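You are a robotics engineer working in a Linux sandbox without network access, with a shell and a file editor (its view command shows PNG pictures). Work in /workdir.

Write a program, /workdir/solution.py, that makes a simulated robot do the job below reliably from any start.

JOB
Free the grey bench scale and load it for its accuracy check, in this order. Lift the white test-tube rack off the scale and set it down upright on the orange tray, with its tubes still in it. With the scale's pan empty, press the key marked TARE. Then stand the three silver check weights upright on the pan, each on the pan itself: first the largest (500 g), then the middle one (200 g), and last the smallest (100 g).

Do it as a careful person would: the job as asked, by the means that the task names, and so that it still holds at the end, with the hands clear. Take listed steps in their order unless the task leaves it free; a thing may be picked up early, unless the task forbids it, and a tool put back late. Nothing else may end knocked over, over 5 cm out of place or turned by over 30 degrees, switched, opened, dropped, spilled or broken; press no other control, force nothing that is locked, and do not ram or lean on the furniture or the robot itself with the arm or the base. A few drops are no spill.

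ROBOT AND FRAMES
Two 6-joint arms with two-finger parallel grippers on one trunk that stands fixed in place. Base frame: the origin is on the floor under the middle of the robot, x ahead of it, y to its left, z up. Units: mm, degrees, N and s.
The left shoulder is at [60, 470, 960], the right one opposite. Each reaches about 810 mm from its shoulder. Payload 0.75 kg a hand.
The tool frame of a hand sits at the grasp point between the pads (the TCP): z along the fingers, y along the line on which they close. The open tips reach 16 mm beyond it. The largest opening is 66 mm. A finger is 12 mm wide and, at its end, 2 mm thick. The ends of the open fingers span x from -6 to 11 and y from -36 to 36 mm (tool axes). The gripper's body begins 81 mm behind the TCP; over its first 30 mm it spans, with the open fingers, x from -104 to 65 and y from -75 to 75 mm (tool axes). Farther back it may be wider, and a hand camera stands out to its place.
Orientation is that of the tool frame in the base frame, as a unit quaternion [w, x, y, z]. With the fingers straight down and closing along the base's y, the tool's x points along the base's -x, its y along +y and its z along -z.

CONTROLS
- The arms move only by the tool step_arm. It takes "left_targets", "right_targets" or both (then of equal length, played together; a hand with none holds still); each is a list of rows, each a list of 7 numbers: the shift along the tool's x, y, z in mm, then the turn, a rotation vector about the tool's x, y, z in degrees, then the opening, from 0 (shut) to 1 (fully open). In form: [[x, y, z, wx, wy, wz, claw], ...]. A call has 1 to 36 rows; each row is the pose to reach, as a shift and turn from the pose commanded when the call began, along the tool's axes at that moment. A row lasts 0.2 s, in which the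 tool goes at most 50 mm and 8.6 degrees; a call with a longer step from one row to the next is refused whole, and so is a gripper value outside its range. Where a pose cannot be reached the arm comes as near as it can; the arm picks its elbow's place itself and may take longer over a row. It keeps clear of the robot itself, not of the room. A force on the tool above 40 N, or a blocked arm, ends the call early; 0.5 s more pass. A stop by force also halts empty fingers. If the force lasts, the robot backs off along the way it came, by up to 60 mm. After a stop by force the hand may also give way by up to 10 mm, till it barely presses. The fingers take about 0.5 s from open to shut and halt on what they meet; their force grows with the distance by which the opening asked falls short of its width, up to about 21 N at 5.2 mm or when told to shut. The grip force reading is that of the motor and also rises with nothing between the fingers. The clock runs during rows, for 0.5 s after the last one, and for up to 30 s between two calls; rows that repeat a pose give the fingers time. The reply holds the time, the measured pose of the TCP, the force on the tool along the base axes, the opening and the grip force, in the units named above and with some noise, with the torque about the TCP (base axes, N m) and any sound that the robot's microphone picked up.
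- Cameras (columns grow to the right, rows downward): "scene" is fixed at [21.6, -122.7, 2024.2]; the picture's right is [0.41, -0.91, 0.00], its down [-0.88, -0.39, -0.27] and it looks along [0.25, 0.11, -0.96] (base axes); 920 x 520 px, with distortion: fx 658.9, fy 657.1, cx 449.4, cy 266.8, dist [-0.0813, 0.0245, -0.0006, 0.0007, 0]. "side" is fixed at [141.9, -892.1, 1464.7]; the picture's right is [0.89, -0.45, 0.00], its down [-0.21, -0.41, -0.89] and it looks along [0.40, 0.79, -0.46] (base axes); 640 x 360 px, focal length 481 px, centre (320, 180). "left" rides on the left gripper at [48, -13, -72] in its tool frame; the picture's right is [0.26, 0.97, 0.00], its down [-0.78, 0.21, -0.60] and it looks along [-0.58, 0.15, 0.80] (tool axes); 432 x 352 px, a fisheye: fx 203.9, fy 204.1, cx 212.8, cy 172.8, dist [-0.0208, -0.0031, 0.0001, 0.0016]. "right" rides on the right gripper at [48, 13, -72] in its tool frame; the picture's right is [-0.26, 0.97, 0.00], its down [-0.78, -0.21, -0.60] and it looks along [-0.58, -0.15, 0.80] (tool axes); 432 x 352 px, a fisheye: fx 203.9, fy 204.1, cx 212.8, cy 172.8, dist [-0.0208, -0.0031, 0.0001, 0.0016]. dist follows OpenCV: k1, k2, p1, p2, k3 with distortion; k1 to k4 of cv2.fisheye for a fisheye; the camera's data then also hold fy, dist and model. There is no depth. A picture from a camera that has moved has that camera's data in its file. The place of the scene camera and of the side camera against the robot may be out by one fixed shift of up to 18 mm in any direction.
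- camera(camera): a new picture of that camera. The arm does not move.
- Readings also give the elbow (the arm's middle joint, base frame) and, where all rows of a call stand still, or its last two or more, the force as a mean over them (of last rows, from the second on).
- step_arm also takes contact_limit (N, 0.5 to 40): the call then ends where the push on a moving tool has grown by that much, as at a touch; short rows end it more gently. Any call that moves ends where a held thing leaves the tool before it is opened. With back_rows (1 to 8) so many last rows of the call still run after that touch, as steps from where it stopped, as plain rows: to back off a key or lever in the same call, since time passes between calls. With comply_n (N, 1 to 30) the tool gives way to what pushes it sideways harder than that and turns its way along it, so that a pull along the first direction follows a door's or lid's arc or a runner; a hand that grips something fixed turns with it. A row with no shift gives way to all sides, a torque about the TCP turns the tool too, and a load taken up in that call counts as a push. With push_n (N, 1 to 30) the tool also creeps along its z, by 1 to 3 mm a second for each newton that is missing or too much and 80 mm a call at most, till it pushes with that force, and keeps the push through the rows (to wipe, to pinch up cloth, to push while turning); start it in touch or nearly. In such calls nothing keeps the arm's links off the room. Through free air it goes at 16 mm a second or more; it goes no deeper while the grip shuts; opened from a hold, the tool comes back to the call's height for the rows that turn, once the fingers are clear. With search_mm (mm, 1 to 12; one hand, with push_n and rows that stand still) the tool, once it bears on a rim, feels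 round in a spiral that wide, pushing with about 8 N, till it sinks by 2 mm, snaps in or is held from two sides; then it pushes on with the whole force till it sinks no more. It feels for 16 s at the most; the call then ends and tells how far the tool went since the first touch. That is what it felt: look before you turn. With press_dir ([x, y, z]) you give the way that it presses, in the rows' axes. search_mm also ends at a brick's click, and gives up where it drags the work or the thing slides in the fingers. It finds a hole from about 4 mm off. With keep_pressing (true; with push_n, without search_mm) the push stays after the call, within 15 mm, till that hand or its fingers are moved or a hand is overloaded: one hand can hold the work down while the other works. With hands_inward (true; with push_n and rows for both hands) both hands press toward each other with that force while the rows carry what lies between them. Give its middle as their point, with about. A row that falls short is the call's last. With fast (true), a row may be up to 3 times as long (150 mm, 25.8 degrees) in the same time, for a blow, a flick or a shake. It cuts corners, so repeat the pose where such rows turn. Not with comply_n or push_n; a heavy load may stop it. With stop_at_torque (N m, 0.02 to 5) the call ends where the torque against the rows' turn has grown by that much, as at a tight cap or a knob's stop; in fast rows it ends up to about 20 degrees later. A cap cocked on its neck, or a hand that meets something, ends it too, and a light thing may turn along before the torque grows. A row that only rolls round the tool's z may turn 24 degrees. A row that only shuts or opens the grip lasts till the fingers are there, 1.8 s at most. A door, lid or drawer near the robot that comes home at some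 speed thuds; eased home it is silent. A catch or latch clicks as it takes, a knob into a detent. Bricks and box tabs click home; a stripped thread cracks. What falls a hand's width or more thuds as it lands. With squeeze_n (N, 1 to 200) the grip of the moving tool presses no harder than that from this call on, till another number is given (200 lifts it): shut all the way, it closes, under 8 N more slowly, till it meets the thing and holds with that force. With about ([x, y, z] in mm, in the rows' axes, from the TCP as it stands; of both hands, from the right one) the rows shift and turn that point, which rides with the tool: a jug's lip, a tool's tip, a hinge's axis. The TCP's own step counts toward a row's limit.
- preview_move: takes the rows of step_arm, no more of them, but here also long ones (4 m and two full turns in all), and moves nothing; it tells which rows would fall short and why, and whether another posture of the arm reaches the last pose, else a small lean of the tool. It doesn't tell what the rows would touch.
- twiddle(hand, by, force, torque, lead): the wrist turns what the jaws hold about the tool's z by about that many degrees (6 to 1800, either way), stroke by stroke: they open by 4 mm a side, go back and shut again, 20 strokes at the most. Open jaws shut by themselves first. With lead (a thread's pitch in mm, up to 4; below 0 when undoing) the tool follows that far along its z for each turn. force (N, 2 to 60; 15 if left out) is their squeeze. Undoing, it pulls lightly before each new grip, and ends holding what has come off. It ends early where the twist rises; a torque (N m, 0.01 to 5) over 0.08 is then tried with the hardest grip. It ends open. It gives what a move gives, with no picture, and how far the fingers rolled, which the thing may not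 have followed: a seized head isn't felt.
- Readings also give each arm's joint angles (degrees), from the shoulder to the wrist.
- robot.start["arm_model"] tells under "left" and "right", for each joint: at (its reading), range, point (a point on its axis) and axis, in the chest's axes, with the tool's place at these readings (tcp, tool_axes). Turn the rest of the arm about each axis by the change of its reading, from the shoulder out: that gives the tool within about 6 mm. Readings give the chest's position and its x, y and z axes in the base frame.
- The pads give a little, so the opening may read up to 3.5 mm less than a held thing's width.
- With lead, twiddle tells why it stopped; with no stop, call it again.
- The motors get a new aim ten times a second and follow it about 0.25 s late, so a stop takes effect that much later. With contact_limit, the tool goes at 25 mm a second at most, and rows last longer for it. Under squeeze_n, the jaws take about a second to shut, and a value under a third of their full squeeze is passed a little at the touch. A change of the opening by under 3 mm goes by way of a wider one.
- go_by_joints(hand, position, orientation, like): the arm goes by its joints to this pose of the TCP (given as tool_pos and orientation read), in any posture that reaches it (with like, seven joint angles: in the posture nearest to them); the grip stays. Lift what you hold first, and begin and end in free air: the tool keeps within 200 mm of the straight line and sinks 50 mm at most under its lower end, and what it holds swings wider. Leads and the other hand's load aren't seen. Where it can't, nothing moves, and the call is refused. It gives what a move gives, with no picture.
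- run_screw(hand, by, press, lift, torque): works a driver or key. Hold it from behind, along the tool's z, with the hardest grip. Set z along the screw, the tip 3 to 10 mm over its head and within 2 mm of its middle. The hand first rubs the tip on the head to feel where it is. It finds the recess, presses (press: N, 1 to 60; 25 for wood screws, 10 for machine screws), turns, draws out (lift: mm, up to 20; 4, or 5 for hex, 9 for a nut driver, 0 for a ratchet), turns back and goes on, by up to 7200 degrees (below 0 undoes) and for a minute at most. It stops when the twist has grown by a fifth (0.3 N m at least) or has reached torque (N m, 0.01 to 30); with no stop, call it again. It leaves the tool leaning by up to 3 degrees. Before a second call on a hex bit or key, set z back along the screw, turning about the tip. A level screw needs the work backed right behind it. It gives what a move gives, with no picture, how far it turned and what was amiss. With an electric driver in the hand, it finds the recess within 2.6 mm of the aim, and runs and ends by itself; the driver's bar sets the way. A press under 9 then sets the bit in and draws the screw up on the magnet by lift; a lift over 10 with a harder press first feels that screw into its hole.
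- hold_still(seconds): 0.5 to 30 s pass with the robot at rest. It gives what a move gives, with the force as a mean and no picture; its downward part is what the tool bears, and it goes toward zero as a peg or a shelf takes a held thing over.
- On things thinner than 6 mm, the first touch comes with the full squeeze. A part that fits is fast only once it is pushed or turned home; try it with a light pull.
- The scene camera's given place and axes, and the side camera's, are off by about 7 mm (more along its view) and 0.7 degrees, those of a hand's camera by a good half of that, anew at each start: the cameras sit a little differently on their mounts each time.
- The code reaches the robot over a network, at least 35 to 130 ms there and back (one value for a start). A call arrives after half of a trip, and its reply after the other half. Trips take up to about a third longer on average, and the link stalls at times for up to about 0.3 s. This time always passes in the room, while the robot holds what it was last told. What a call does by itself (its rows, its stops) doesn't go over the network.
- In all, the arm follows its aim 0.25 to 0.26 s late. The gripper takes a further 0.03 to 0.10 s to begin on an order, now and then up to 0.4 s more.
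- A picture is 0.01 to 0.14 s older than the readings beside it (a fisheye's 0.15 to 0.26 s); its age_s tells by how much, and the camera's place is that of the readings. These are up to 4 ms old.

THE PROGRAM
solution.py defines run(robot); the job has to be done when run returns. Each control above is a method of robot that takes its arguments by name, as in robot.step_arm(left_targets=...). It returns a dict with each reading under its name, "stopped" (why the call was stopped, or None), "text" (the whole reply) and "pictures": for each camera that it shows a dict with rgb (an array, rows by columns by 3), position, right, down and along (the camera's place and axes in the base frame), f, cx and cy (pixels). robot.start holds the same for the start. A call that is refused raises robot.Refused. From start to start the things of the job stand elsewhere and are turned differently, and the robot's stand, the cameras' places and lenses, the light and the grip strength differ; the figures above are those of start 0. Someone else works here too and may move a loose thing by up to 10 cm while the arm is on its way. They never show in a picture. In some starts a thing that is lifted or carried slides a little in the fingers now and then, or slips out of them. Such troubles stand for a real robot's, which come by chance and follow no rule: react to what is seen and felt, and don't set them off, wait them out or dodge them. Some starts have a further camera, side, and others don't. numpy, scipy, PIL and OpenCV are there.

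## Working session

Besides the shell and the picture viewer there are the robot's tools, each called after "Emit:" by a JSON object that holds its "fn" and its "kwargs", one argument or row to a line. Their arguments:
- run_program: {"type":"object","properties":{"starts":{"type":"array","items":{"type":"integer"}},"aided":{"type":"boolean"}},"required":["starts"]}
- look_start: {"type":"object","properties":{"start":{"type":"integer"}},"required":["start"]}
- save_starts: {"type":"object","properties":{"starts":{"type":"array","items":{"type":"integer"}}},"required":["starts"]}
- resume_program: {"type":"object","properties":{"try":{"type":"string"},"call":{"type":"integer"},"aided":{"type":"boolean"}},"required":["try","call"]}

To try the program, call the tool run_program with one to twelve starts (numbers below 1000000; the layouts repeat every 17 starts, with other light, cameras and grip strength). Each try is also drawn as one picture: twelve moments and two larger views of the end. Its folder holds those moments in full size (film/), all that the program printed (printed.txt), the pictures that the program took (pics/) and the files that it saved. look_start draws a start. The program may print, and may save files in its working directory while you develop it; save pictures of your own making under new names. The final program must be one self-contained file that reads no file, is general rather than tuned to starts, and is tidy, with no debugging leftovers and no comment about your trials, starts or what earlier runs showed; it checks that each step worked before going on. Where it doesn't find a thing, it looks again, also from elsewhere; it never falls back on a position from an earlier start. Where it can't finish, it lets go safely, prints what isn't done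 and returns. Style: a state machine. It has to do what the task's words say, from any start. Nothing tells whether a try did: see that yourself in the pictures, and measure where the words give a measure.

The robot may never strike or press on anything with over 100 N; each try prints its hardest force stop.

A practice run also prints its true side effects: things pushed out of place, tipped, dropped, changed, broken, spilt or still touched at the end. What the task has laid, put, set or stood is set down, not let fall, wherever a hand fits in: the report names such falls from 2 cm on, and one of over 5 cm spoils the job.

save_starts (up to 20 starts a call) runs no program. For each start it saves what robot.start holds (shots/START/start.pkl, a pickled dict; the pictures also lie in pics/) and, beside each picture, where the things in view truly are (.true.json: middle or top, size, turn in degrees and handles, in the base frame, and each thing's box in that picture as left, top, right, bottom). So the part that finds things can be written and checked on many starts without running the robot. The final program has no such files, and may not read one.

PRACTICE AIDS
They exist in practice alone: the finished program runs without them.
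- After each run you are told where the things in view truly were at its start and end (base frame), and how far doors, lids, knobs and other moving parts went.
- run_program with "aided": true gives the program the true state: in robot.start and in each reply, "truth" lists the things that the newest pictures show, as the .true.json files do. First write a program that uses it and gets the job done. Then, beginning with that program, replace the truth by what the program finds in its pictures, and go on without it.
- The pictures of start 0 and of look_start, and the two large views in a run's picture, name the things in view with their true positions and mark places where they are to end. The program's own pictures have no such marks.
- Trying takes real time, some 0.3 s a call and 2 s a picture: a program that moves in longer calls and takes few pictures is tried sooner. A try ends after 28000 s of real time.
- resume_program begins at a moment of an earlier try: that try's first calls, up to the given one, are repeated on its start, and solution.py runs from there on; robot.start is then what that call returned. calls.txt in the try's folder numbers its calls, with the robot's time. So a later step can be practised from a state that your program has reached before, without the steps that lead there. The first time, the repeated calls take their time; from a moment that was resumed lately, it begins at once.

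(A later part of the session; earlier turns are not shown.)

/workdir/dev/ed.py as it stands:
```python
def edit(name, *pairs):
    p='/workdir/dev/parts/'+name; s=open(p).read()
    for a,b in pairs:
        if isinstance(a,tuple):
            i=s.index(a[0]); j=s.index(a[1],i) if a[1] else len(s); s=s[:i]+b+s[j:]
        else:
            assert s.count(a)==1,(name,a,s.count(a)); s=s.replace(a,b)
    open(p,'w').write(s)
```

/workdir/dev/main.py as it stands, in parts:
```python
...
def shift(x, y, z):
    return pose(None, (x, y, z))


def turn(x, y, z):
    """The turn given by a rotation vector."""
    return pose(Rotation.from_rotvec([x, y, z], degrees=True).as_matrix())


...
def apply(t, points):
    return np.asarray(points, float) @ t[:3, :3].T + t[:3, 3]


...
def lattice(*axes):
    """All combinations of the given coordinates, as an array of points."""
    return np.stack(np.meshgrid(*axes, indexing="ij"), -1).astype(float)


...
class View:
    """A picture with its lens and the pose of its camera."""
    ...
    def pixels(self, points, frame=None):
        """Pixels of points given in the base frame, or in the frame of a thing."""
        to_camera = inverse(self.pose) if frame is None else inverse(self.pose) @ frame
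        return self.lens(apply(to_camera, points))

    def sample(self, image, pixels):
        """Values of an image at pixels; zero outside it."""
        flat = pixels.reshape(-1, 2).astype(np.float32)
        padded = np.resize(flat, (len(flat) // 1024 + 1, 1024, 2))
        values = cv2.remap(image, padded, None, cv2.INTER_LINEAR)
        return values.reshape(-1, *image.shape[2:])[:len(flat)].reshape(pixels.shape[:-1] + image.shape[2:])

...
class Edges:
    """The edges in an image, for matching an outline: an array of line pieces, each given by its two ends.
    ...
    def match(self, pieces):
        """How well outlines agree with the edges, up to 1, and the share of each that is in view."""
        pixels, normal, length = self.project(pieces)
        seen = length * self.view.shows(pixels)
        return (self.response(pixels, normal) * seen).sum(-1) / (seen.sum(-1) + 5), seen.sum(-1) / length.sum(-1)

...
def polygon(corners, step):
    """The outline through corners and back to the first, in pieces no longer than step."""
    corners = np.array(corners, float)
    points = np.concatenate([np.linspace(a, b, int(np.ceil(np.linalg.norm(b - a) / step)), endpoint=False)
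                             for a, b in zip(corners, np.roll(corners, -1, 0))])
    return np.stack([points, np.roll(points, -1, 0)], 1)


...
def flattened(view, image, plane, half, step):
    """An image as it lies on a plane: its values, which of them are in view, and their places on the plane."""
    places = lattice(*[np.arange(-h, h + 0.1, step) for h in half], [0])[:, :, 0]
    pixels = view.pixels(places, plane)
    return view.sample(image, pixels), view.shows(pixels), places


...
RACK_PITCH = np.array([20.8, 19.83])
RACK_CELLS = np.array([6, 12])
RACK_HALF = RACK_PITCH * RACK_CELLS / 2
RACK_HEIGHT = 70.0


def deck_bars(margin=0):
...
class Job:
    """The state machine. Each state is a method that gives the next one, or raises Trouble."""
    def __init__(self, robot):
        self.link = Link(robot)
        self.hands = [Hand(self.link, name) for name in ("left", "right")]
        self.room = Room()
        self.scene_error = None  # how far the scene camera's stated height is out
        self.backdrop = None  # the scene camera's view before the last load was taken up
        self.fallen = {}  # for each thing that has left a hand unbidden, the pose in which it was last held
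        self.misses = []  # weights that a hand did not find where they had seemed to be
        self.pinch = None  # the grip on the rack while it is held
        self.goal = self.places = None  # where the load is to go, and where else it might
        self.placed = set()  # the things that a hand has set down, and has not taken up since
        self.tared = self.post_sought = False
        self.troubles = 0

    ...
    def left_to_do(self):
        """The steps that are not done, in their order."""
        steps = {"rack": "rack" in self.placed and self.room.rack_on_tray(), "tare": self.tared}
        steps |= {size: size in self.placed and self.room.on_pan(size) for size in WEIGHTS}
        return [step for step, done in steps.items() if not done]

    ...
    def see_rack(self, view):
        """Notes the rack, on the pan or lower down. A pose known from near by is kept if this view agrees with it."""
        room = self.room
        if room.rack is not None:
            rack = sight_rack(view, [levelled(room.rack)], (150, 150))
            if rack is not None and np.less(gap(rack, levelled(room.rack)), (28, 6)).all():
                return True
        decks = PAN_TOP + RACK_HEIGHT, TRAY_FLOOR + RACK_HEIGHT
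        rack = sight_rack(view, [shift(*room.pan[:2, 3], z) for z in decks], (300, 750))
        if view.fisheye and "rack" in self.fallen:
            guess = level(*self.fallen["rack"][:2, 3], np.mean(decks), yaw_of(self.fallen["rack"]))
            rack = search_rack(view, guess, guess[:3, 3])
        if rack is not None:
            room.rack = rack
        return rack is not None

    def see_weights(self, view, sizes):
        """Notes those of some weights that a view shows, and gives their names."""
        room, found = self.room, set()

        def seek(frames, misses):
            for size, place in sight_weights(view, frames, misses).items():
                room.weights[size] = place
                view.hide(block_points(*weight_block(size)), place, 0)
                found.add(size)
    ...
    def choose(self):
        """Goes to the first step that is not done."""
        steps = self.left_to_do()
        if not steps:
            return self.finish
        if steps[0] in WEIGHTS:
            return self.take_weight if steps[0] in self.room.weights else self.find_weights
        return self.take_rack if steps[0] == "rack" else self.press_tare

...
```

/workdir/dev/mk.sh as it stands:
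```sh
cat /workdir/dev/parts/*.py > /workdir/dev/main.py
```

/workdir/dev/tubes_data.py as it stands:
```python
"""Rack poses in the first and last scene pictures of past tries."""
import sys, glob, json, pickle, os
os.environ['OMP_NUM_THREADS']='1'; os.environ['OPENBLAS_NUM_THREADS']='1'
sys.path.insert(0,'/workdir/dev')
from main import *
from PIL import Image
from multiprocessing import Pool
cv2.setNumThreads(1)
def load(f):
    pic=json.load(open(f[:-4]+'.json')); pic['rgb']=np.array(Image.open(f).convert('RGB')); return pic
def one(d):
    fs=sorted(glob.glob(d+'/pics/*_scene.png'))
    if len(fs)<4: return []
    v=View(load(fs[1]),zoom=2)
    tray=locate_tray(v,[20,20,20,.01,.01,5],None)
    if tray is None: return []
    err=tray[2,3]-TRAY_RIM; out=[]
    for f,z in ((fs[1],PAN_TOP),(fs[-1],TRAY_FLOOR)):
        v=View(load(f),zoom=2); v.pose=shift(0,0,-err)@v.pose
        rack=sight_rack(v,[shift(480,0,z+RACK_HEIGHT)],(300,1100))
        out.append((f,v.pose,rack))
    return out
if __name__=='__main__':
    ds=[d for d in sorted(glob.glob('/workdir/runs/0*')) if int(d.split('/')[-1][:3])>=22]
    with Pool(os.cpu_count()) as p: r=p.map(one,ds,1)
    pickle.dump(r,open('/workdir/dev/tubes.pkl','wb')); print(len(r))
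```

```bash
cd /workdir; cat > dev/tubes_eval.py <<'EOF'
import sys, pickle
sys.path.insert(0,'/workdir/dev')
from tubes_data import *
cells = lattice(*[np.arange(n) - (n - 1) / 2 for n in RACK_CELLS], [0])[:, :, 0] * [*RACK_PITCH, 0]
truth=np.zeros((6,12),bool)
for x,y in ((-52,-30),(-10,-109),(-10,10),(31,-50),(52,10)):
    truth[np.unravel_index(np.linalg.norm(cells-[x,y,0],axis=-1).argmin(),truth.shape)]=True
def feats(view,rack,h=53):
    ring=lambda r:np.array([apply(turn(0,0,a),[r,0,0]) for a in range(0,360,20)])
    plane=rack@shift(0,0,h)
    flat,seen,places=flattened(view,view.grey,plane,RACK_HALF+10,1)
    out={}
    for r in (6,7,8):
        disc=cv2.getStructuringElement(cv2.MORPH_ELLIPSE,(2*r+1,2*r+1)).astype(np.float32); disc/=disc.sum()
        sd=np.sqrt(np.maximum(cv2.filter2D(flat**2,-1,disc)-cv2.filter2D(flat,-1,disc)**2,0))
        rel=ndimage.minimum_filter(sd,7)/np.median(sd)
        idx=np.round(cells[...,:2]+RACK_HALF+10).astype(int)
        out[r]=rel[idx[...,0],idx[...,1]]
        out[-r]=np.where(ndimage.minimum_filter(seen,17)[idx[...,0],idx[...,1]],1,0)
    return out
if __name__=='__main__':
    R=pickle.load(open('/workdir/dev/tubes.pkl','rb')); rows=[]
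    for rec in R:
        for k,(f,cam,rack) in enumerate(rec):
            if rack is None: print('no rack',f); continue
            v=View(load(f),cam,zoom=2); F=feats(v,rack)
            t=min((truth,truth[::-1,::-1]),key=lambda t:F[7][t].sum())
            rows.append((f,k,[(F[r][t].max(),np.sort(F[r][~t&(F[-r]>0)])[0]) for r in (6,7,8)],F[-7][t].all()))
    A=np.array([r[2] for r in rows])
    for i,r in enumerate((6,7,8)):
        for k in (0,1):
            m=np.array([x[1]==k for x in rows])
            print(r,k,'worst cap pct',np.percentile(A[m,i,0],[50,90,97,100]).round(2),'best empty',np.percentile(A[m,i,1],[0,3,10,50]).round(2))
    for x in rows:
        if x[2][1][0]>0.3 or x[2][1][1]<0.3 or not x[3]: print(x[0][14:],x[1],np.round(x[2][1],2),x[3])
EOF
time python dev/tubes_eval.py | head -70
```

```text
no rack /workdir/runs/025_start61/pics/168_scene.png
no rack /workdir/runs/029_start120/pics/209_scene.png
6 0 worst cap pct [0.03 0.08 1.08 1.38] best empty [0.01 0.01 0.01 0.14]
6 1 worst cap pct [0.03 0.04 0.07 1.42] best empty [0.01 0.01 0.02 0.2 ]
7 0 worst cap pct [0.04 0.11 1.12 1.37] best empty [0.01 0.01 0.01 0.18]
7 1 worst cap pct [0.04 0.07 0.12 1.3 ] best empty [0.01 0.01 0.02 0.27]
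8 0 worst cap pct [0.06 0.12 1.21 1.44] best empty [0.01 0.01 0.01 0.22]
8 1 worst cap pct [0.05 0.1  0.15 1.26] best empty [0.01 0.01 0.02 0.33]
022_start52/pics/005_scene.png 0 [0.05 0.28] True
022_start53/pics/005_scene.png 0 [0.07 0.26] True
022_start55/pics/354_scene.png 1 [0.06 0.16] True
022_start61/pics/261_scene.png 1 [0.04 0.28] True
022_start62/pics/005_scene.png 0 [1.08 0.02] True
022_start63/pics/005_scene.png 0 [0.07 0.02] True
022_start64/pics/005_scene.png 0 [0.05 0.01] True
022_start64/pics/527_scene.png 1 [0.08 0.01] True
022_start66/pics/005_scene.png 0 [0.03 0.28] True
022_start66/pics/357_scene.png 1 [0.04 0.22] True
022_start67/pics/005_scene.png 0 [0.04 0.08] True
022_start67/pics/261_scene.png 1 [0.04 0.25] True
022_start68/pics/005_scene.png 0 [0.02 0.29] True
023_start100/pics/005_scene.png 0 [0.04 0.02] True
023_start100/pics/352_scene.png 1 [0.14 0.03] True
023_start64/pics/005_scene.png 0 [0.05 0.01] True
023_start64/pics/346_scene.png 1 [0.09 0.01] True
023_start66/pics/005_scene.png 0 [0.03 0.28] True
023_start66/pics/293_scene.png 1 [0.04 0.2 ] True
023_start69/pics/005_scene.png 0 [0.04 0.24] True
023_start69/pics/277_scene.png 1 [0.05 0.02] True
023_start70/pics/005_scene.png 0 [0.09 0.01] True
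023_start70/pics/360_scene.png 1 [1.3  0.01] True
023_start71/pics/005_scene.png 0 [0.05 0.02] True
023_start71/pics/264_scene.png 1 [0.04 0.19] True
023_start73/pics/254_scene.png 1 [0.05 0.23] True
023_start78/pics/005_scene.png 0 [0.03 0.05] True
023_start78/pics/250_scene.png 1 [0.05 0.01] True
023_start81/pics/005_scene.png 0 [0.03 0.15] True
023_start81/pics/275_scene.png 1 [0.04 0.03] True
023_start83/pics/005_scene.png 0 [0.03 0.07] True
023_start83/pics/271_scene.png 1 [0.03 0.02] True
023_start98/pics/005_scene.png 0 [0.05 0.2 ] True
023_start98/pics/297_scene.png 1 [0.06 0.26] True
025_start61/pics/250_scene.png 1 [0.04 0.29] True
026_start101/pics/005_scene.png 0 [1.07 0.01] True
026_start102/pics/005_scene.png 0 [0.05 0.06] True
026_start102/pics/299_scene.png 1 [0.04 0.02] True
026_start103/pics/005_scene.png 0 [0.03 0.27] True
026_start104/pics/292_scene.png 1 [0.02 0.17] True
026_start106/pics/319_scene.png 1 [0.04 0.16] True
026_start108/pics/005_scene.png 0 [0.04 0.03] True
026_start108/pics/290_scene.png 1 [0.04 0.25] True
026_start109/pics/005_scene.png 0 [0.06 0.04] True
026_start109/pics/320_scene.png 1 [0.08 0.21] True
026_start66/pics/005_scene.png 0 [0.03 0.28] True
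026_start66/pics/357_scene.png 1 [0.04 0.19] True
026_start70/pics/005_scene.png 0 [0.09 0.01] True
026_start70/pics/420_scene.png 1 [1.27 0.01] True
026_start98/pics/005_scene.png 0 [0.05 0.2 ] True
026_start98/pics/284_scene.png 1 [0.05 0.04] True
027_start1000/pics/005_scene.png 0 [0.07 0.16] True
027_start1001/pics/005_scene.png 0 [0.03 0.26] True
027_start1001/pics/305_scene.png 1 [0.03 0.25] True
027_start1002/pics/005_scene.png 0 [0.03 0.25] True
027_start1002/pics/309_scene.png 1 [0.04 0.03] True
027_start1003/pics/005_scene.png 0 [0.03 0.21] True
027_start1003/pics/316_scene.png 1 [0.03 0.27] True
027_start1004/pics/005_scene.png 0 [0.05 0.04] True
027_start1004/pics/307_scene.png 1 [0.07 0.25] True
027_start1005/pics/005_scene.png 0 [0.11 0.01] True
027_start1006/pics/005_scene.png 0 [0.1  0.02] TrueException ignored on flushing sys.stdout:
BrokenPipeError: [Errno 32] Broken pipe

real	0m36.561s
user	0m26.106s
sys	0m0.304s
```

```bash
cd /workdir; cat > dev/tubes_show.py <<'EOF'
import sys, pickle
sys.path.insert(0,'/workdir/dev')
from tubes_data import *
from PIL import ImageDraw
R=pickle.load(open('/workdir/dev/tubes.pkl','rb'))
recs={f:(cam,rack) for rec in R for f,cam,rack in rec}
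tiles=[]
for name in sys.argv[1:]:
    f=[k for k in recs if name in k][0]; cam,rack=recs[f]
    v=View(load(f),cam,zoom=2)
    flat,seen,_=flattened(v,v.rgb,rack@shift(0,0,53),RACK_HALF+[25,10],0.7)
    t=Image.fromarray(flat.clip(0,255).astype(np.uint8)); ImageDraw.Draw(t).text((2,2),name,fill=(255,0,255)); tiles.append(t)
w,h=tiles[0].size
sheet=Image.new('RGB',(w*3,h*((len(tiles)+2)//3)))
for k,t in enumerate(tiles): sheet.paste(t,(k%3*w,k//3*h))
sheet.save('/workdir/dev/b.png')
EOF
python dev/tubes_show.py 022_start62/pics/005 023_start70/pics/360 026_start101/pics/005 022_start64/pics/005 022_start64/pics/527 023_start100/pics/352 023_start78/pics/250 027_start1005/pics/005 022_start52/pics/005
```

```text
(no output)
```

View /workdir/dev/b.png

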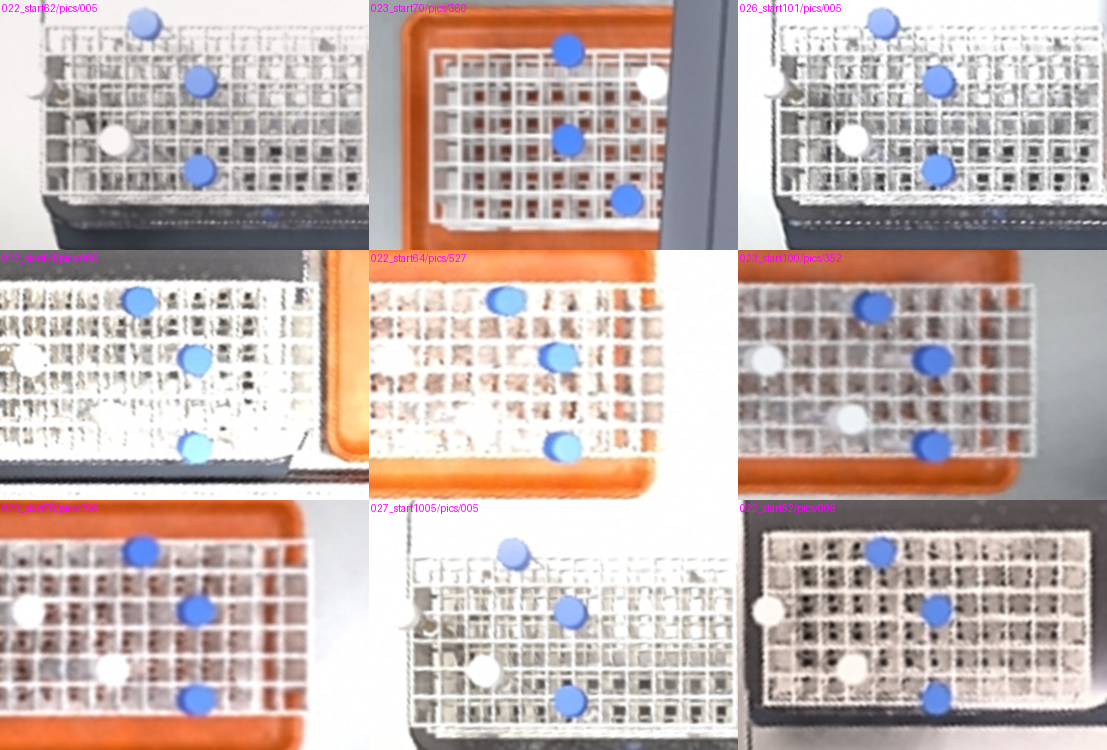

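```bash
cd /workdir; cat > dev/tubes_eval2.py <<'EOF'
import sys, pickle
sys.path.insert(0,'/workdir/dev')
from tubes_data import *
CAP_RADIUS, CAP_HEIGHT = 11.0, 53.0
def maps(view, rack):
    plane = rack @ shift(0, 0, CAP_HEIGHT)
    flat, seen, places = flattened(view, view.grey, plane, RACK_HALF + 30, 1)
    mesh = np.sqrt(np.maximum(cv2.cornerMinEigenVal(flat, 9), 0))
    return mesh, seen, places, plane
def meshed(view, rack, spots):
    """ratio"""
    mesh, seen, places, plane = maps(view, rack)
    inside=(np.abs(places[...,:2])<RACK_HALF).all(-1)&seen
    rel=ndimage.minimum_filter(mesh*seen,7)/np.median(mesh[inside])
    idx=np.clip(np.round(spots[...,:2]-places[0,0,:2]).astype(int),0,np.array(rel.shape)-1)
    return rel[idx[...,0],idx[...,1]]
cells = lattice(*[np.arange(n+2) - (n + 1) / 2 for n in RACK_CELLS], [0]).reshape(-1,3) * [*RACK_PITCH, 0]
def rims(view,rack):
    rim = polygon([apply(turn(0, 0, a), [CAP_RADIUS, 0, CAP_HEIGHT]) for a in range(0, 360, 20)], 9)
    play=lattice(*[np.arange(-3,3.1,1.5)]*2,[0]).reshape(-1,3)
    pts=rim+(cells[:,None]+play)[:,:,None,None]
    return Edges(view,np.sqrt(view.grey),0.05,signed=False).match(apply(rack,pts))[0].max(1)
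T=np.array([(-52,-30),(-10,-109),(-10,10),(31,-50),(52,10)],float)
def one(rec):
    out=[]
    for f,cam,rack in rec:
        if rack is None: return None
        v=View(load(f),cam,zoom=2)
        m=meshed(v,rack,cells); r=rims(v,rack)
        best=None
        for s in (1,-1):
            for dx in (0,-1,1):
                for dy in (0,-1,1):
                    idx=np.linalg.norm(cells[:,None,:2]-(s*T+RACK_PITCH*[dx,dy]),axis=-1).argmin(0)
                    sc=r[idx].sum()
                    if best is None or sc>best[0]: best=(sc,idx,(s,dx,dy))
        out.append((f,m,r,best[1],best[2]))
    return out
if __name__=='__main__':
    R=[r for r in pickle.load(open('/workdir/dev/tubes.pkl','rb')) if r]
    with Pool(2) as p: O=[o for o in p.map(one,R) if o]
    pickle.dump(O,open('/workdir/dev/tubes2.pkl','wb'))
    caps=np.array([[m[i],r[i]] for o in O for f,m,r,idx,_ in o for i in idx])
    non=np.array([[m[i],r[i]] for o in O for f,m,r,idx,_ in o for i in range(len(m)) if i not in idx])
    print('caps mesh',np.percentile(caps[:,0],[50,90,99,99.5,100]).round(2),'rim',np.percentile(caps[:,1],[0,1,5,10,25,50]).round(2))
    print('non mesh',np.percentile(non[:,0],[0,10,25,50]).round(2),'rim',np.percentile(non[:,1],[50,90,99,99.9,100]).round(2))
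    for tm in (0.1,0.15,0.2,0.3):
        for tr in (0.15,0.2,0.25,0.3):
            print(tm,tr,'caps found %.3f'%((caps[:,0]<tm)&(caps[:,1]>tr)).mean(),'false',((non[:,0]<tm)&(non[:,1]>tr)).sum())
    for o in O:
        for f,m,r,idx,s in o:
            if m[idx].max()>0.2 or s[1:]!=(0,0): print(f[14:],s,m[idx].round(2))
EOF
time python dev/tubes_eval2.py
```

```text
caps mesh [0.03 0.04 0.48 0.86 2.32] rim [0.05 0.13 0.2  0.23 0.28 0.35]
non mesh [0.   0.04 0.08 0.35] rim [0.13 0.31 0.37 0.4  0.43]
0.1 0.15 caps found 0.972 false 1049
0.1 0.2 caps found 0.937 false 269
0.1 0.25 caps found 0.833 false 46
0.1 0.3 caps found 0.672 false 9
0.15 0.15 caps found 0.972 false 1267
0.15 0.2 caps found 0.937 false 349
0.15 0.25 caps found 0.833 false 73
0.15 0.3 caps found 0.672 false 21
0.2 0.15 caps found 0.972 false 1487
0.2 0.2 caps found 0.938 false 489
0.2 0.25 caps found 0.834 false 169
0.2 0.3 caps found 0.672 false 89
0.3 0.15 caps found 0.973 false 2369
0.3 0.2 caps found 0.939 false 1156
0.3 0.25 caps found 0.834 false 667
0.3 0.3 caps found 0.673 false 439
022_start62/pics/005_scene.png (1, -1, 0) [0.05 0.02 0.03 0.02 0.04]
022_start64/pics/527_scene.png (-1, 0, -1) [0.05 0.02 0.68 0.74 0.07]
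023_start70/pics/360_scene.png (-1, 0, 1) [0.03 0.04 0.04 0.02 0.03]
026_start101/pics/005_scene.png (1, -1, 0) [0.04 0.01 0.03 0.01 0.02]
026_start70/pics/420_scene.png (-1, 0, 1) [0.03 0.04 0.04 0.02 0.05]
028_start111/pics/005_scene.png (1, -1, 0) [0.03 0.02 0.03 0.01 0.02]
028_start115/pics/350_scene.png (-1, 0, -1) [0.03 0.18 0.88 0.86 0.03]
030_start126/pics/005_scene.png (1, -1, 0) [0.03 0.02 0.02 0.03 0.02]
031_start2000/pics/005_scene.png (1, -1, 0) [0.04 0.01 0.03 0.02 0.03]
032_start2012/pics/005_scene.png (1, -1, 0) [0.03 0.01 0.04 0.01 0.03]
032_start2017/pics/005_scene.png (1, -1, 0) [0.04 0.02 0.02 0.03 0.03]
032_start2019/pics/295_scene.png (-1, 0, -1) [0.02 0.39 0.67 0.63 0.02]
033_start137/pics/389_scene.png (-1, 0, -1) [0.06 0.25 0.6  1.01 0.03]
033_start138/pics/342_scene.png (1, 0, -1) [1.1  0.13 1.06 2.32 0.97]
034_start2025/pics/005_scene.png (1, -1, 0) [0.05 0.02 0.04 0.02 0.04]
034_start2028/pics/005_scene.png (1, -1, 0) [0.03 0.01 0.03 0.01 0.03]
real	0m53.294s
user	1m5.000s
sys	0m6.561s
```

```bash
cd /workdir; cat > dev/tubes_eval3.py <<'EOF'
import sys, pickle
sys.path.insert(0,'/workdir/dev')
from tubes_data import *
cells = lattice(*[np.arange(n+2) - (n + 1) / 2 for n in RACK_CELLS], [0]).reshape(-1,3) * [*RACK_PITCH, 0]
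T=np.array([(-52,-30),(-10,-109),(-10,10),(31,-50),(52,10)],float)
VAR=[(ri,ro,pc,fl) for ri in (7,8) for ro in (14,16) for pc in (25,40) for fl in (1,3)]
def scores(view,rack):
    ring=np.array([turn(0,0,a)[:3,0] for a in range(0,360,15)])
    spots=cells[:,None]+lattice(*[np.arange(-4.5,4.6,1.5)]*2,[53]).reshape(-1,3)
    out=[]; cache={}
    def at(r):
        if r not in cache: cache[r]=view.sample(view.rgb,view.pixels(spots[:,:,None]+r*ring,rack))
        return cache[r]
    for ri,ro,pc,fl in VAR:
        colour=at(3).mean(2,keepdims=True)
        spread=np.linalg.norm(at(ri)-colour,axis=-1).mean(-1)
        contrast=np.percentile(np.linalg.norm(at(ro)-colour,axis=-1),pc,axis=-1)
        out.append((contrast/(spread+fl)).max(1))
    return np.array(out)
def one(rec):
    out=[]
    for f,cam,rack in rec:
        if rack is None: return None
        v=View(load(f),cam,zoom=2); S=scores(v,rack); best=None
        for s in (1,-1):
            for dx in (0,-1,1):
                for dy in (0,-1,1):
                    idx=np.linalg.norm(cells[:,None,:2]-(s*T+RACK_PITCH*[dx,dy]),axis=-1).argmin(0)
                    sc=np.log(S[0][idx]+.1).sum()
                    if best is None or sc>best[0]: best=(sc,idx,(s,dx,dy))
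        out.append((f,S,best[1],best[2]))
    return out
if __name__=='__main__':
    R=[r for r in pickle.load(open('/workdir/dev/tubes.pkl','rb')) if r]
    with Pool(2) as p: O=[o for o in p.map(one,R) if o]
    pickle.dump(O,open('/workdir/dev/tubes3.pkl','wb'))
    for k,var in enumerate(VAR):
        caps=np.array([S[k][idx].min() for o in O for f,S,idx,_ in o]); non=np.array([np.delete(S[k],idx).max() for o in O for f,S,idx,_ in o])
        print(var,'worst cap',np.percentile(caps,[0,3,10,25,50]).round(1),'best non',np.percentile(non,[50,75,90,97,100]).round(1),'sep',(caps>non).mean().round(2))
EOF
time python dev/tubes_eval3.py
```

```text
(7, 14, 25, 1) worst cap [ 0.5  0.7  4.2 10.3 14. ] best non [ 2.7  3.2  4.   5.1 10.9] sep 0.91
(7, 14, 25, 3) worst cap [ 0.2  0.4  2.   8.2 10.6] best non [2.4 2.7 3.4 4.6 8.9] sep 0.89
(7, 14, 40, 1) worst cap [ 0.5  1.2  6.4 11.7 15.4] best non [ 4.9  6.2  8.7 13.9 22.3] sep 0.89
(7, 14, 40, 3) worst cap [ 0.3  0.6  5.4  9.6 12. ] best non [ 4.2  5.3  7.6 10.  17.1] sep 0.88
(7, 16, 25, 1) worst cap [ 0.4  0.6  3.6 10.7 14.7] best non [ 3.5  4.3  5.3  7.4 17.5] sep 0.89
(7, 16, 25, 3) worst cap [ 0.2  0.3  1.8  8.4 11.2] best non [ 3.   3.7  4.5  6.5 11.1] sep 0.88
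(7, 16, 40, 1) worst cap [ 0.6  1.   6.8 12.3 16.7] best non [ 6.8  9.9 15.6 22.1 27.4] sep 0.81
(7, 16, 40, 3) worst cap [ 0.3  0.6  4.9 10.  12.7] best non [ 5.7  8.4 12.  15.2 20.6] sep 0.83
(8, 14, 25, 1) worst cap [0.4 0.6 3.2 5.6 7.1] best non [2.2 2.6 2.9 3.5 4.5] sep 0.91
(8, 14, 25, 3) worst cap [0.2 0.3 1.9 4.9 6.1] best non [2.  2.2 2.6 3.1 3.9] sep 0.89
(8, 14, 40, 1) worst cap [0.6 1.  4.2 6.1 7.8] best non [ 3.7  4.7  5.9  8.9 13.2] sep 0.85
(8, 14, 40, 3) worst cap [0.3 0.6 3.6 5.5 6.7] best non [ 3.3  4.1  5.2  7.7 10.7] sep 0.85
(8, 16, 25, 1) worst cap [0.4 0.6 1.6 5.8 7.3] best non [2.7 3.1 3.9 4.9 9.3] sep 0.89
(8, 16, 25, 3) worst cap [0.2 0.3 0.9 5.1 6.4] best non [2.4 2.8 3.2 4.5 7.6] sep 0.88
(8, 16, 40, 1) worst cap [0.6 0.9 4.3 6.7 8.1] best non [ 5.   7.1  9.9 14.8 22.1] sep 0.73
(8, 16, 40, 3) worst cap [0.3 0.5 3.8 5.9 7.2] best non [ 4.5  6.3  8.7 11.6 18.2] sep 0.73
real	0m59.216s
user	1m38.166s
sys	0m3.780s
```

```bash
cd /workdir; cat > dev/tubes_eval4.py <<'EOF'
import sys, pickle, time
sys.path.insert(0,'/workdir/dev')
from tubes_data import *
CAP_HEIGHT=53.0
def cap_signs(view, rack):
    cells = lattice(*[np.arange(n + 2) - (n + 1) / 2 for n in RACK_CELLS], [0]) * [*RACK_PITCH, 0]
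    spots = cells + lattice(*[np.arange(-4.5, 4.6, 1.5)] * 2, [CAP_HEIGHT]).reshape(-1, 3)
    ring = np.array([turn(0, 0, angle)[:3, 0] for angle in range(0, 360, 15)])
    core, rim, beyond = (view.sample(view.rgb, view.pixels(spots[..., None, :] + r * ring, rack)) for r in (3, 7.5, 14))
    colour = core.mean(-2, keepdims=True)
    uneven = np.linalg.norm(rim - colour, axis=-1).mean(-1) + 1
    distinct = np.percentile(np.linalg.norm(beyond - colour, axis=-1), 25, axis=-1) / uneven
    return uneven.min(-1), distinct.max(-1)
def gone(uneven,tubes,t):
    bare = uneven > t * np.percentile(uneven[1:-1,1:-1],60)
    return min((np.roll(tubes[::way, ::way], steps, (0, 1)) & bare).sum() for way in (1, -1) for steps in itertools.product((-1, 0, 1), repeat=2))
def one(rec):
    if any(r[2] is None for r in rec): return None
    return [(f,*cap_signs(View(load(f),cam,zoom=2),rack)) for f,cam,rack in rec]
if __name__=='__main__':
    R=[r for r in pickle.load(open('/workdir/dev/tubes.pkl','rb')) if r]
    t0=time.time()
    with Pool(2) as p: O=[o for o in p.map(one,R) if o]
    print(len(O),time.time()-t0)
    rng=np.random.default_rng(0)
    for thr in (5,6,7,8):
        print('thr',thr,'counts',np.bincount([(o[0][2]>thr).sum() for o in O]))
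        for t in (0.4,0.5,0.6,0.7):
            fa=[o[1][0][14:] for o in O if gone(o[1][1],o[0][2]>thr,t)]
            hits=[]
            for o in O:
                for _ in range(10):
                    m=(o[0][2]>thr).copy(); i,j=rng.integers(1,7),rng.integers(1,13)
                    if m[i,j]: continue
                    m[i,j]=True; hits.append(gone(o[1][1],m,t)>0)
            print('  ',t,'false alarms',len(fa),'sensitivity %.2f'%np.mean(hits),fa[:5])
EOF
python dev/tubes_eval4.py
```

```text
116 29.61556124687195
thr 5 counts [ 0  0  0  0 20 92  4]
   0.4 false alarms 13 sensitivity 0.95 ['022_start52/pics/273_scene.png', '023_start73/pics/254_scene.png', '023_start78/pics/250_scene.png', '026_start102/pics/299_scene.png', '026_start107/pics/272_scene.png']
   0.5 false alarms 6 sensitivity 0.93 ['023_start73/pics/254_scene.png', '026_start102/pics/299_scene.png', '026_start107/pics/272_scene.png', '026_start109/pics/320_scene.png', '027_start1004/pics/307_scene.png']
   0.6 false alarms 2 sensitivity 0.91 ['026_start102/pics/299_scene.png', '032_start2023/pics/280_scene.png']
   0.7 false alarms 2 sensitivity 0.85 ['026_start102/pics/299_scene.png', '032_start2023/pics/280_scene.png']
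thr 6 counts [ 0  0  0  4 20 91  1]
   0.4 false alarms 12 sensitivity 0.95 ['023_start73/pics/254_scene.png', '023_start78/pics/250_scene.png', '026_start102/pics/299_scene.png', '026_start107/pics/272_scene.png', '026_start109/pics/320_scene.png']
   0.5 false alarms 5 sensitivity 0.93 ['023_start73/pics/254_scene.png', '026_start102/pics/299_scene.png', '026_start107/pics/272_scene.png', '027_start1004/pics/307_scene.png', '032_start2023/pics/280_scene.png']
   0.6 false alarms 2 sensitivity 0.90 ['026_start102/pics/299_scene.png', '032_start2023/pics/280_scene.png']
   0.7 false alarms 2 sensitivity 0.83 ['026_start102/pics/299_scene.png', '032_start2023/pics/280_scene.png']
thr 7 counts [ 0  0  2  8 18 88]
   0.4 false alarms 9 sensitivity 0.96 ['023_start73/pics/254_scene.png', '023_start78/pics/250_scene.png', '026_start107/pics/272_scene.png', '028_start110/pics/292_scene.png', '028_start112/pics/247_scene.png']
   0.5 false alarms 3 sensitivity 0.93 ['023_start73/pics/254_scene.png', '026_start107/pics/272_scene.png', '032_start2023/pics/280_scene.png']
   0.6 false alarms 1 sensitivity 0.90 ['032_start2023/pics/280_scene.png']
   0.7 false alarms 1 sensitivity 0.83 ['032_start2023/pics/280_scene.png']
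thr 8 counts [ 0  0  6 14 16 80]
   0.4 false alarms 6 sensitivity 0.94 ['023_start73/pics/254_scene.png', '023_start78/pics/250_scene.png', '026_start107/pics/272_scene.png', '028_start112/pics/247_scene.png', '028_start118/pics/282_scene.png']
   0.5 false alarms 1 sensitivity 0.94 ['023_start73/pics/254_scene.png']
   0.6 false alarms 0 sensitivity 0.88 []
   0.7 false alarms 0 sensitivity 0.82 []
```

```bash
cd /workdir; python dev/tubes_show.py 032_start2023/pics/005 032_start2023/pics/280 033_start138/pics/342 033_start138/pics/005 023_start73/pics/254 026_start107/pics/272
```

```text
(no output)
```

View /workdir/dev/b.png

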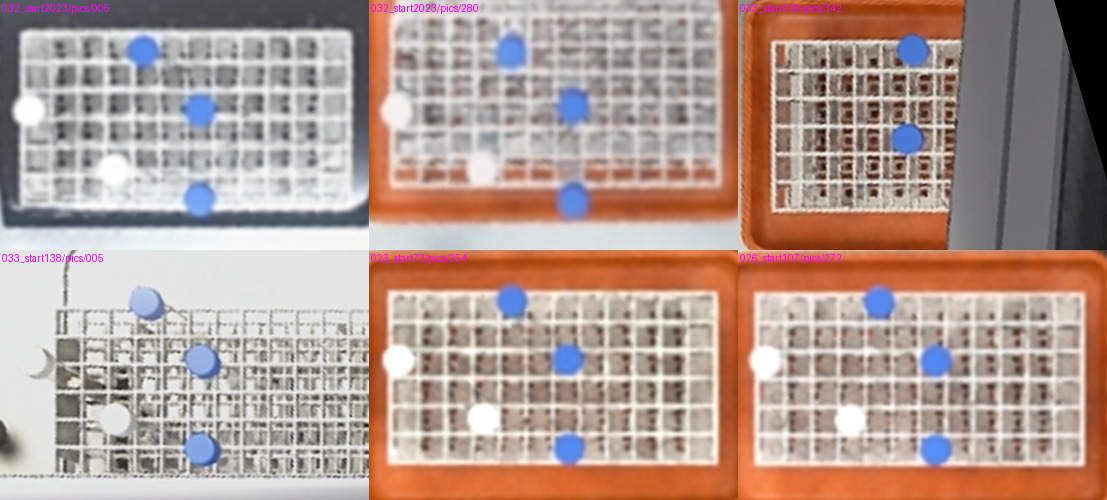

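```bash
cd /workdir; python - <<'EOF'
import sys; sys.path.insert(0,'dev')
from tubes_eval4 import *
R=[r for r in pickle.load(open('/workdir/dev/tubes.pkl','rb')) if r]
with Pool(2) as p: O=[o for o in p.map(one,R) if o]
def gone(o,tubes,t,d):
    _,uneven,distinct=o
    bare = (uneven > t * np.median(uneven[1:-1,1:-1])) & (distinct<d)
    return min((np.roll(tubes[::way, ::way], steps, (0, 1)) & bare).sum() for way in (1, -1) for steps in itertools.product((-1, 0, 1), repeat=2))
rng=np.random.default_rng(0)
for thr in (6.5,7):
  for t in (0.4,0.5,0.6):
    for d in (1.5,2,2.5):
        fa=[o[1][0][14:] for o in O if gone(o[1],o[0][2]>thr,t,d)]
        hits=[]
        for o in O:
            for _ in range(10):
                m=(o[0][2]>thr).copy(); i,j=rng.integers(1,7),rng.integers(1,13)
                if m[i,j]: continue
                m[i,j]=True; hits.append(gone(o[1],m,t,d)>0)
        print(thr,t,d,'false',len(fa),'sens %.2f'%np.mean(hits),fa[:3])
EOF
```

```text
6.5 0.4 1.5 false 0 sens 0.89 []
6.5 0.4 2 false 0 sens 0.93 []
6.5 0.4 2.5 false 0 sens 0.95 []
6.5 0.5 1.5 false 0 sens 0.89 []
6.5 0.5 2 false 0 sens 0.93 []
6.5 0.5 2.5 false 0 sens 0.93 []
6.5 0.6 1.5 false 0 sens 0.85 []
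6.5 0.6 2 false 0 sens 0.91 []
6.5 0.6 2.5 false 0 sens 0.93 []
7 0.4 1.5 false 0 sens 0.89 []
7 0.4 2 false 0 sens 0.93 []
7 0.4 2.5 false 0 sens 0.95 []
7 0.5 1.5 false 0 sens 0.86 []
7 0.5 2 false 0 sens 0.93 []
7 0.5 2.5 false 0 sens 0.93 []
7 0.6 1.5 false 0 sens 0.86 []
7 0.6 2 false 0 sens 0.91 []
7 0.6 2.5 false 0 sens 0.91 []
```

```bash
cd /workdir/dev; cat >> parts/c_rack.py <<'EOF'


def cap_signs(view, rack):
    """For each cell in and round the rack: how uneven the place of a tube's cap is, and how it stands out as a disc."""
    cells = lattice(*[np.arange(n + 2) - (n + 1) / 2 for n in RACK_CELLS], [0]) * [*RACK_PITCH, 0]
    spots = cells + lattice(*[np.arange(-4.5, 4.6, 1.5)] * 2, [CAP_HEIGHT]).reshape(-1, 3)
    ring = np.array([turn(0, 0, angle)[:3, 0] for angle in range(0, 360, 15)])
    core, rim, beyond = (view.sample(view.rgb, view.pixels(spots[..., None, :] + radius * ring, rack))
                         for radius in (3, 7.5, 14))
    colour = core.mean(-2, keepdims=True)
    uneven = np.linalg.norm(rim - colour, axis=-1).mean(-1) + 1
    distinct = np.percentile(np.linalg.norm(beyond - colour, axis=-1), 25, axis=-1) / uneven
    return uneven.min(-1), distinct.max(-1)


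def lost_tubes(tubes, uneven, distinct):
    """How many of the cells that held tubes are bare. The rack may seem turned round, or a cell off."""
    bare = (uneven > 0.5 * np.median(uneven[1:-1, 1:-1])) & (distinct < 2.5)
    return min((np.roll(tubes[::way, ::way], steps, (0, 1)) & bare).sum()
               for way in (1, -1) for steps in itertools.product((-1, 0, 1), repeat=2))
EOF
python - <<'EOF'
from ed import edit
edit('c_rack.py',("RACK_HEIGHT = 70.0\n","RACK_HEIGHT = 70.0\nCAP_HEIGHT = 53.0  # of the tubes, over the deck\n"))
edit('r_job.py',
("""        self.pinch = None  # the grip""","""        self.tubes, self.tubes_lost = None, 0  # the rack's cells that held tubes at first, and how many no longer do
        self.pinch = None  # the grip"""),
("""(28, 6)).all():
                return True
""","""(28, 6)).all():
                self.see_tubes(view, rack)
                return True
"""),
("""            room.rack = rack
        return rack is not None
""","""            room.rack = rack
            self.see_tubes(view, rack)
        return rack is not None

    def see_tubes(self, view, rack):
        \"\"\"Notes the tubes when the scene camera first sees the rack, and from then on whether they are still in it.\"\"\"
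        if not view.fisheye:
            uneven, distinct = cap_signs(view, rack)
            self.tubes = distinct > 7 if self.tubes is None else self.tubes
            self.tubes_lost = lost_tubes(self.tubes, uneven, distinct)
"""),
("""        steps = self.left_to_do()
        print("Not done: " + ", ".join(words[step] for step in steps) if steps else "The scale is tared and loaded.")
""","""        undone = [words[step] for step in self.left_to_do()]
        if self.tubes_lost:
            undone.append(f"keeping the tubes in the rack ({self.tubes_lost} no longer seen there)")
        print("Not done: " + ", ".join(undone) if undone else "The scale is tared and loaded.")
"""))
EOF
cd /workdir; sh dev/mk.sh; awk 'length>120' dev/main.py; diff dev/main_034.py dev/main.py | grep -c '^[<>]'
python - <<'EOF'
import sys, pickle, time; sys.path.insert(0,'/workdir/dev')
from tubes_data import *
R=[r for r in pickle.load(open('/workdir/dev/tubes.pkl','rb')) if r and all(x[2] is not None for x in r)][-12:]
for rec in R:
    job=Job.__new__(Job); job.tubes=None; t=time.time()
    for f,cam,rack in rec: job.see_tubes(View(load(f),cam,zoom=2),rack)
    a=job.tubes_lost
    # paint one cap over with a neighbouring patch of grid
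    v=View(load(f),cam,zoom=2); un,di=cap_signs(v,rack); i,j=np.unravel_index(di.argmax(),di.shape)
    c=np.array([(i-3.5)*RACK_PITCH[0],(j-6.5)*RACK_PITCH[1],53]); s=np.array([0.5*RACK_PITCH[0],0,53])
    src=c*[0,0,1]+[0,60 if di[:,7:].max()<di[:,:7].max() or True else -60,0]
    src=max(([0,y,53] for y in (70,-70)),key=lambda p:un[3:5,int(p[1]/RACK_PITCH[1]+7)].min())
    (x,y),(u,w)=v.pixels(c,rack).round().astype(int),v.pixels(np.array(src,float),rack).round().astype(int)
    v.rgb[y-20:y+21,x-20:x+21]=v.rgb[w-20:w+21,u-20:u+21].copy()
    job.see_tubes(v,rack)
    print(f[14:],job.tubes.sum(),'lost',a,'with a cap painted out',job.tubes_lost,round(time.time()-t,1))
EOF
```

```text
37
034_start2024/pics/304_scene.png 5 lost 0 with a cap painted out 1 1.5
034_start2025/pics/286_scene.png 4 lost 0 with a cap painted out 1 1.5
034_start2026/pics/393_scene.png 5 lost 0 with a cap painted out 1 1.3
034_start2027/pics/299_scene.png 5 lost 0 with a cap painted out 1 1.3
034_start2028/pics/283_scene.png 3 lost 0 with a cap painted out 0 1.2
034_start2029/pics/302_scene.png 5 lost 0 with a cap painted out 1 1.3
034_start2030/pics/289_scene.png 5 lost 0 with a cap painted out 1 1.3
034_start2031/pics/304_scene.png 5 lost 0 with a cap painted out 1 1.0
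034_start2032/pics/284_scene.png 3 lost 0 with a cap painted out 1 1.1
034_start2033/pics/253_scene.png 5 lost 0 with a cap painted out 1 1.3
034_start2034/pics/299_scene.png 5 lost 0 with a cap painted out 1 1.3
034_start2035/pics/294_scene.png 5 lost 0 with a cap painted out 1 1.5
```

```bash
cd /workdir; cp dev/main.py dev/main_035.py; cp dev/main.py solution.py; python -c "import solution; print('ok')"; python -m pyflakes solution.py 2>&1 | head; grep -n -i "truth\|open(\|pickle\|debug\|TODO\|start [0-9]\|trial\|imwrite\|\.save" solution.py; grep -n "print(" solution.py; wc -l solution.py
```

```text
ok
python3.13: No module named pyflakes
1495:                print(f"{state.__name__}: {trouble}")
2055:        print("Not done: " + ", ".join(undone) if undone else "The scale is tared and loaded.")
2059 solution.py
```

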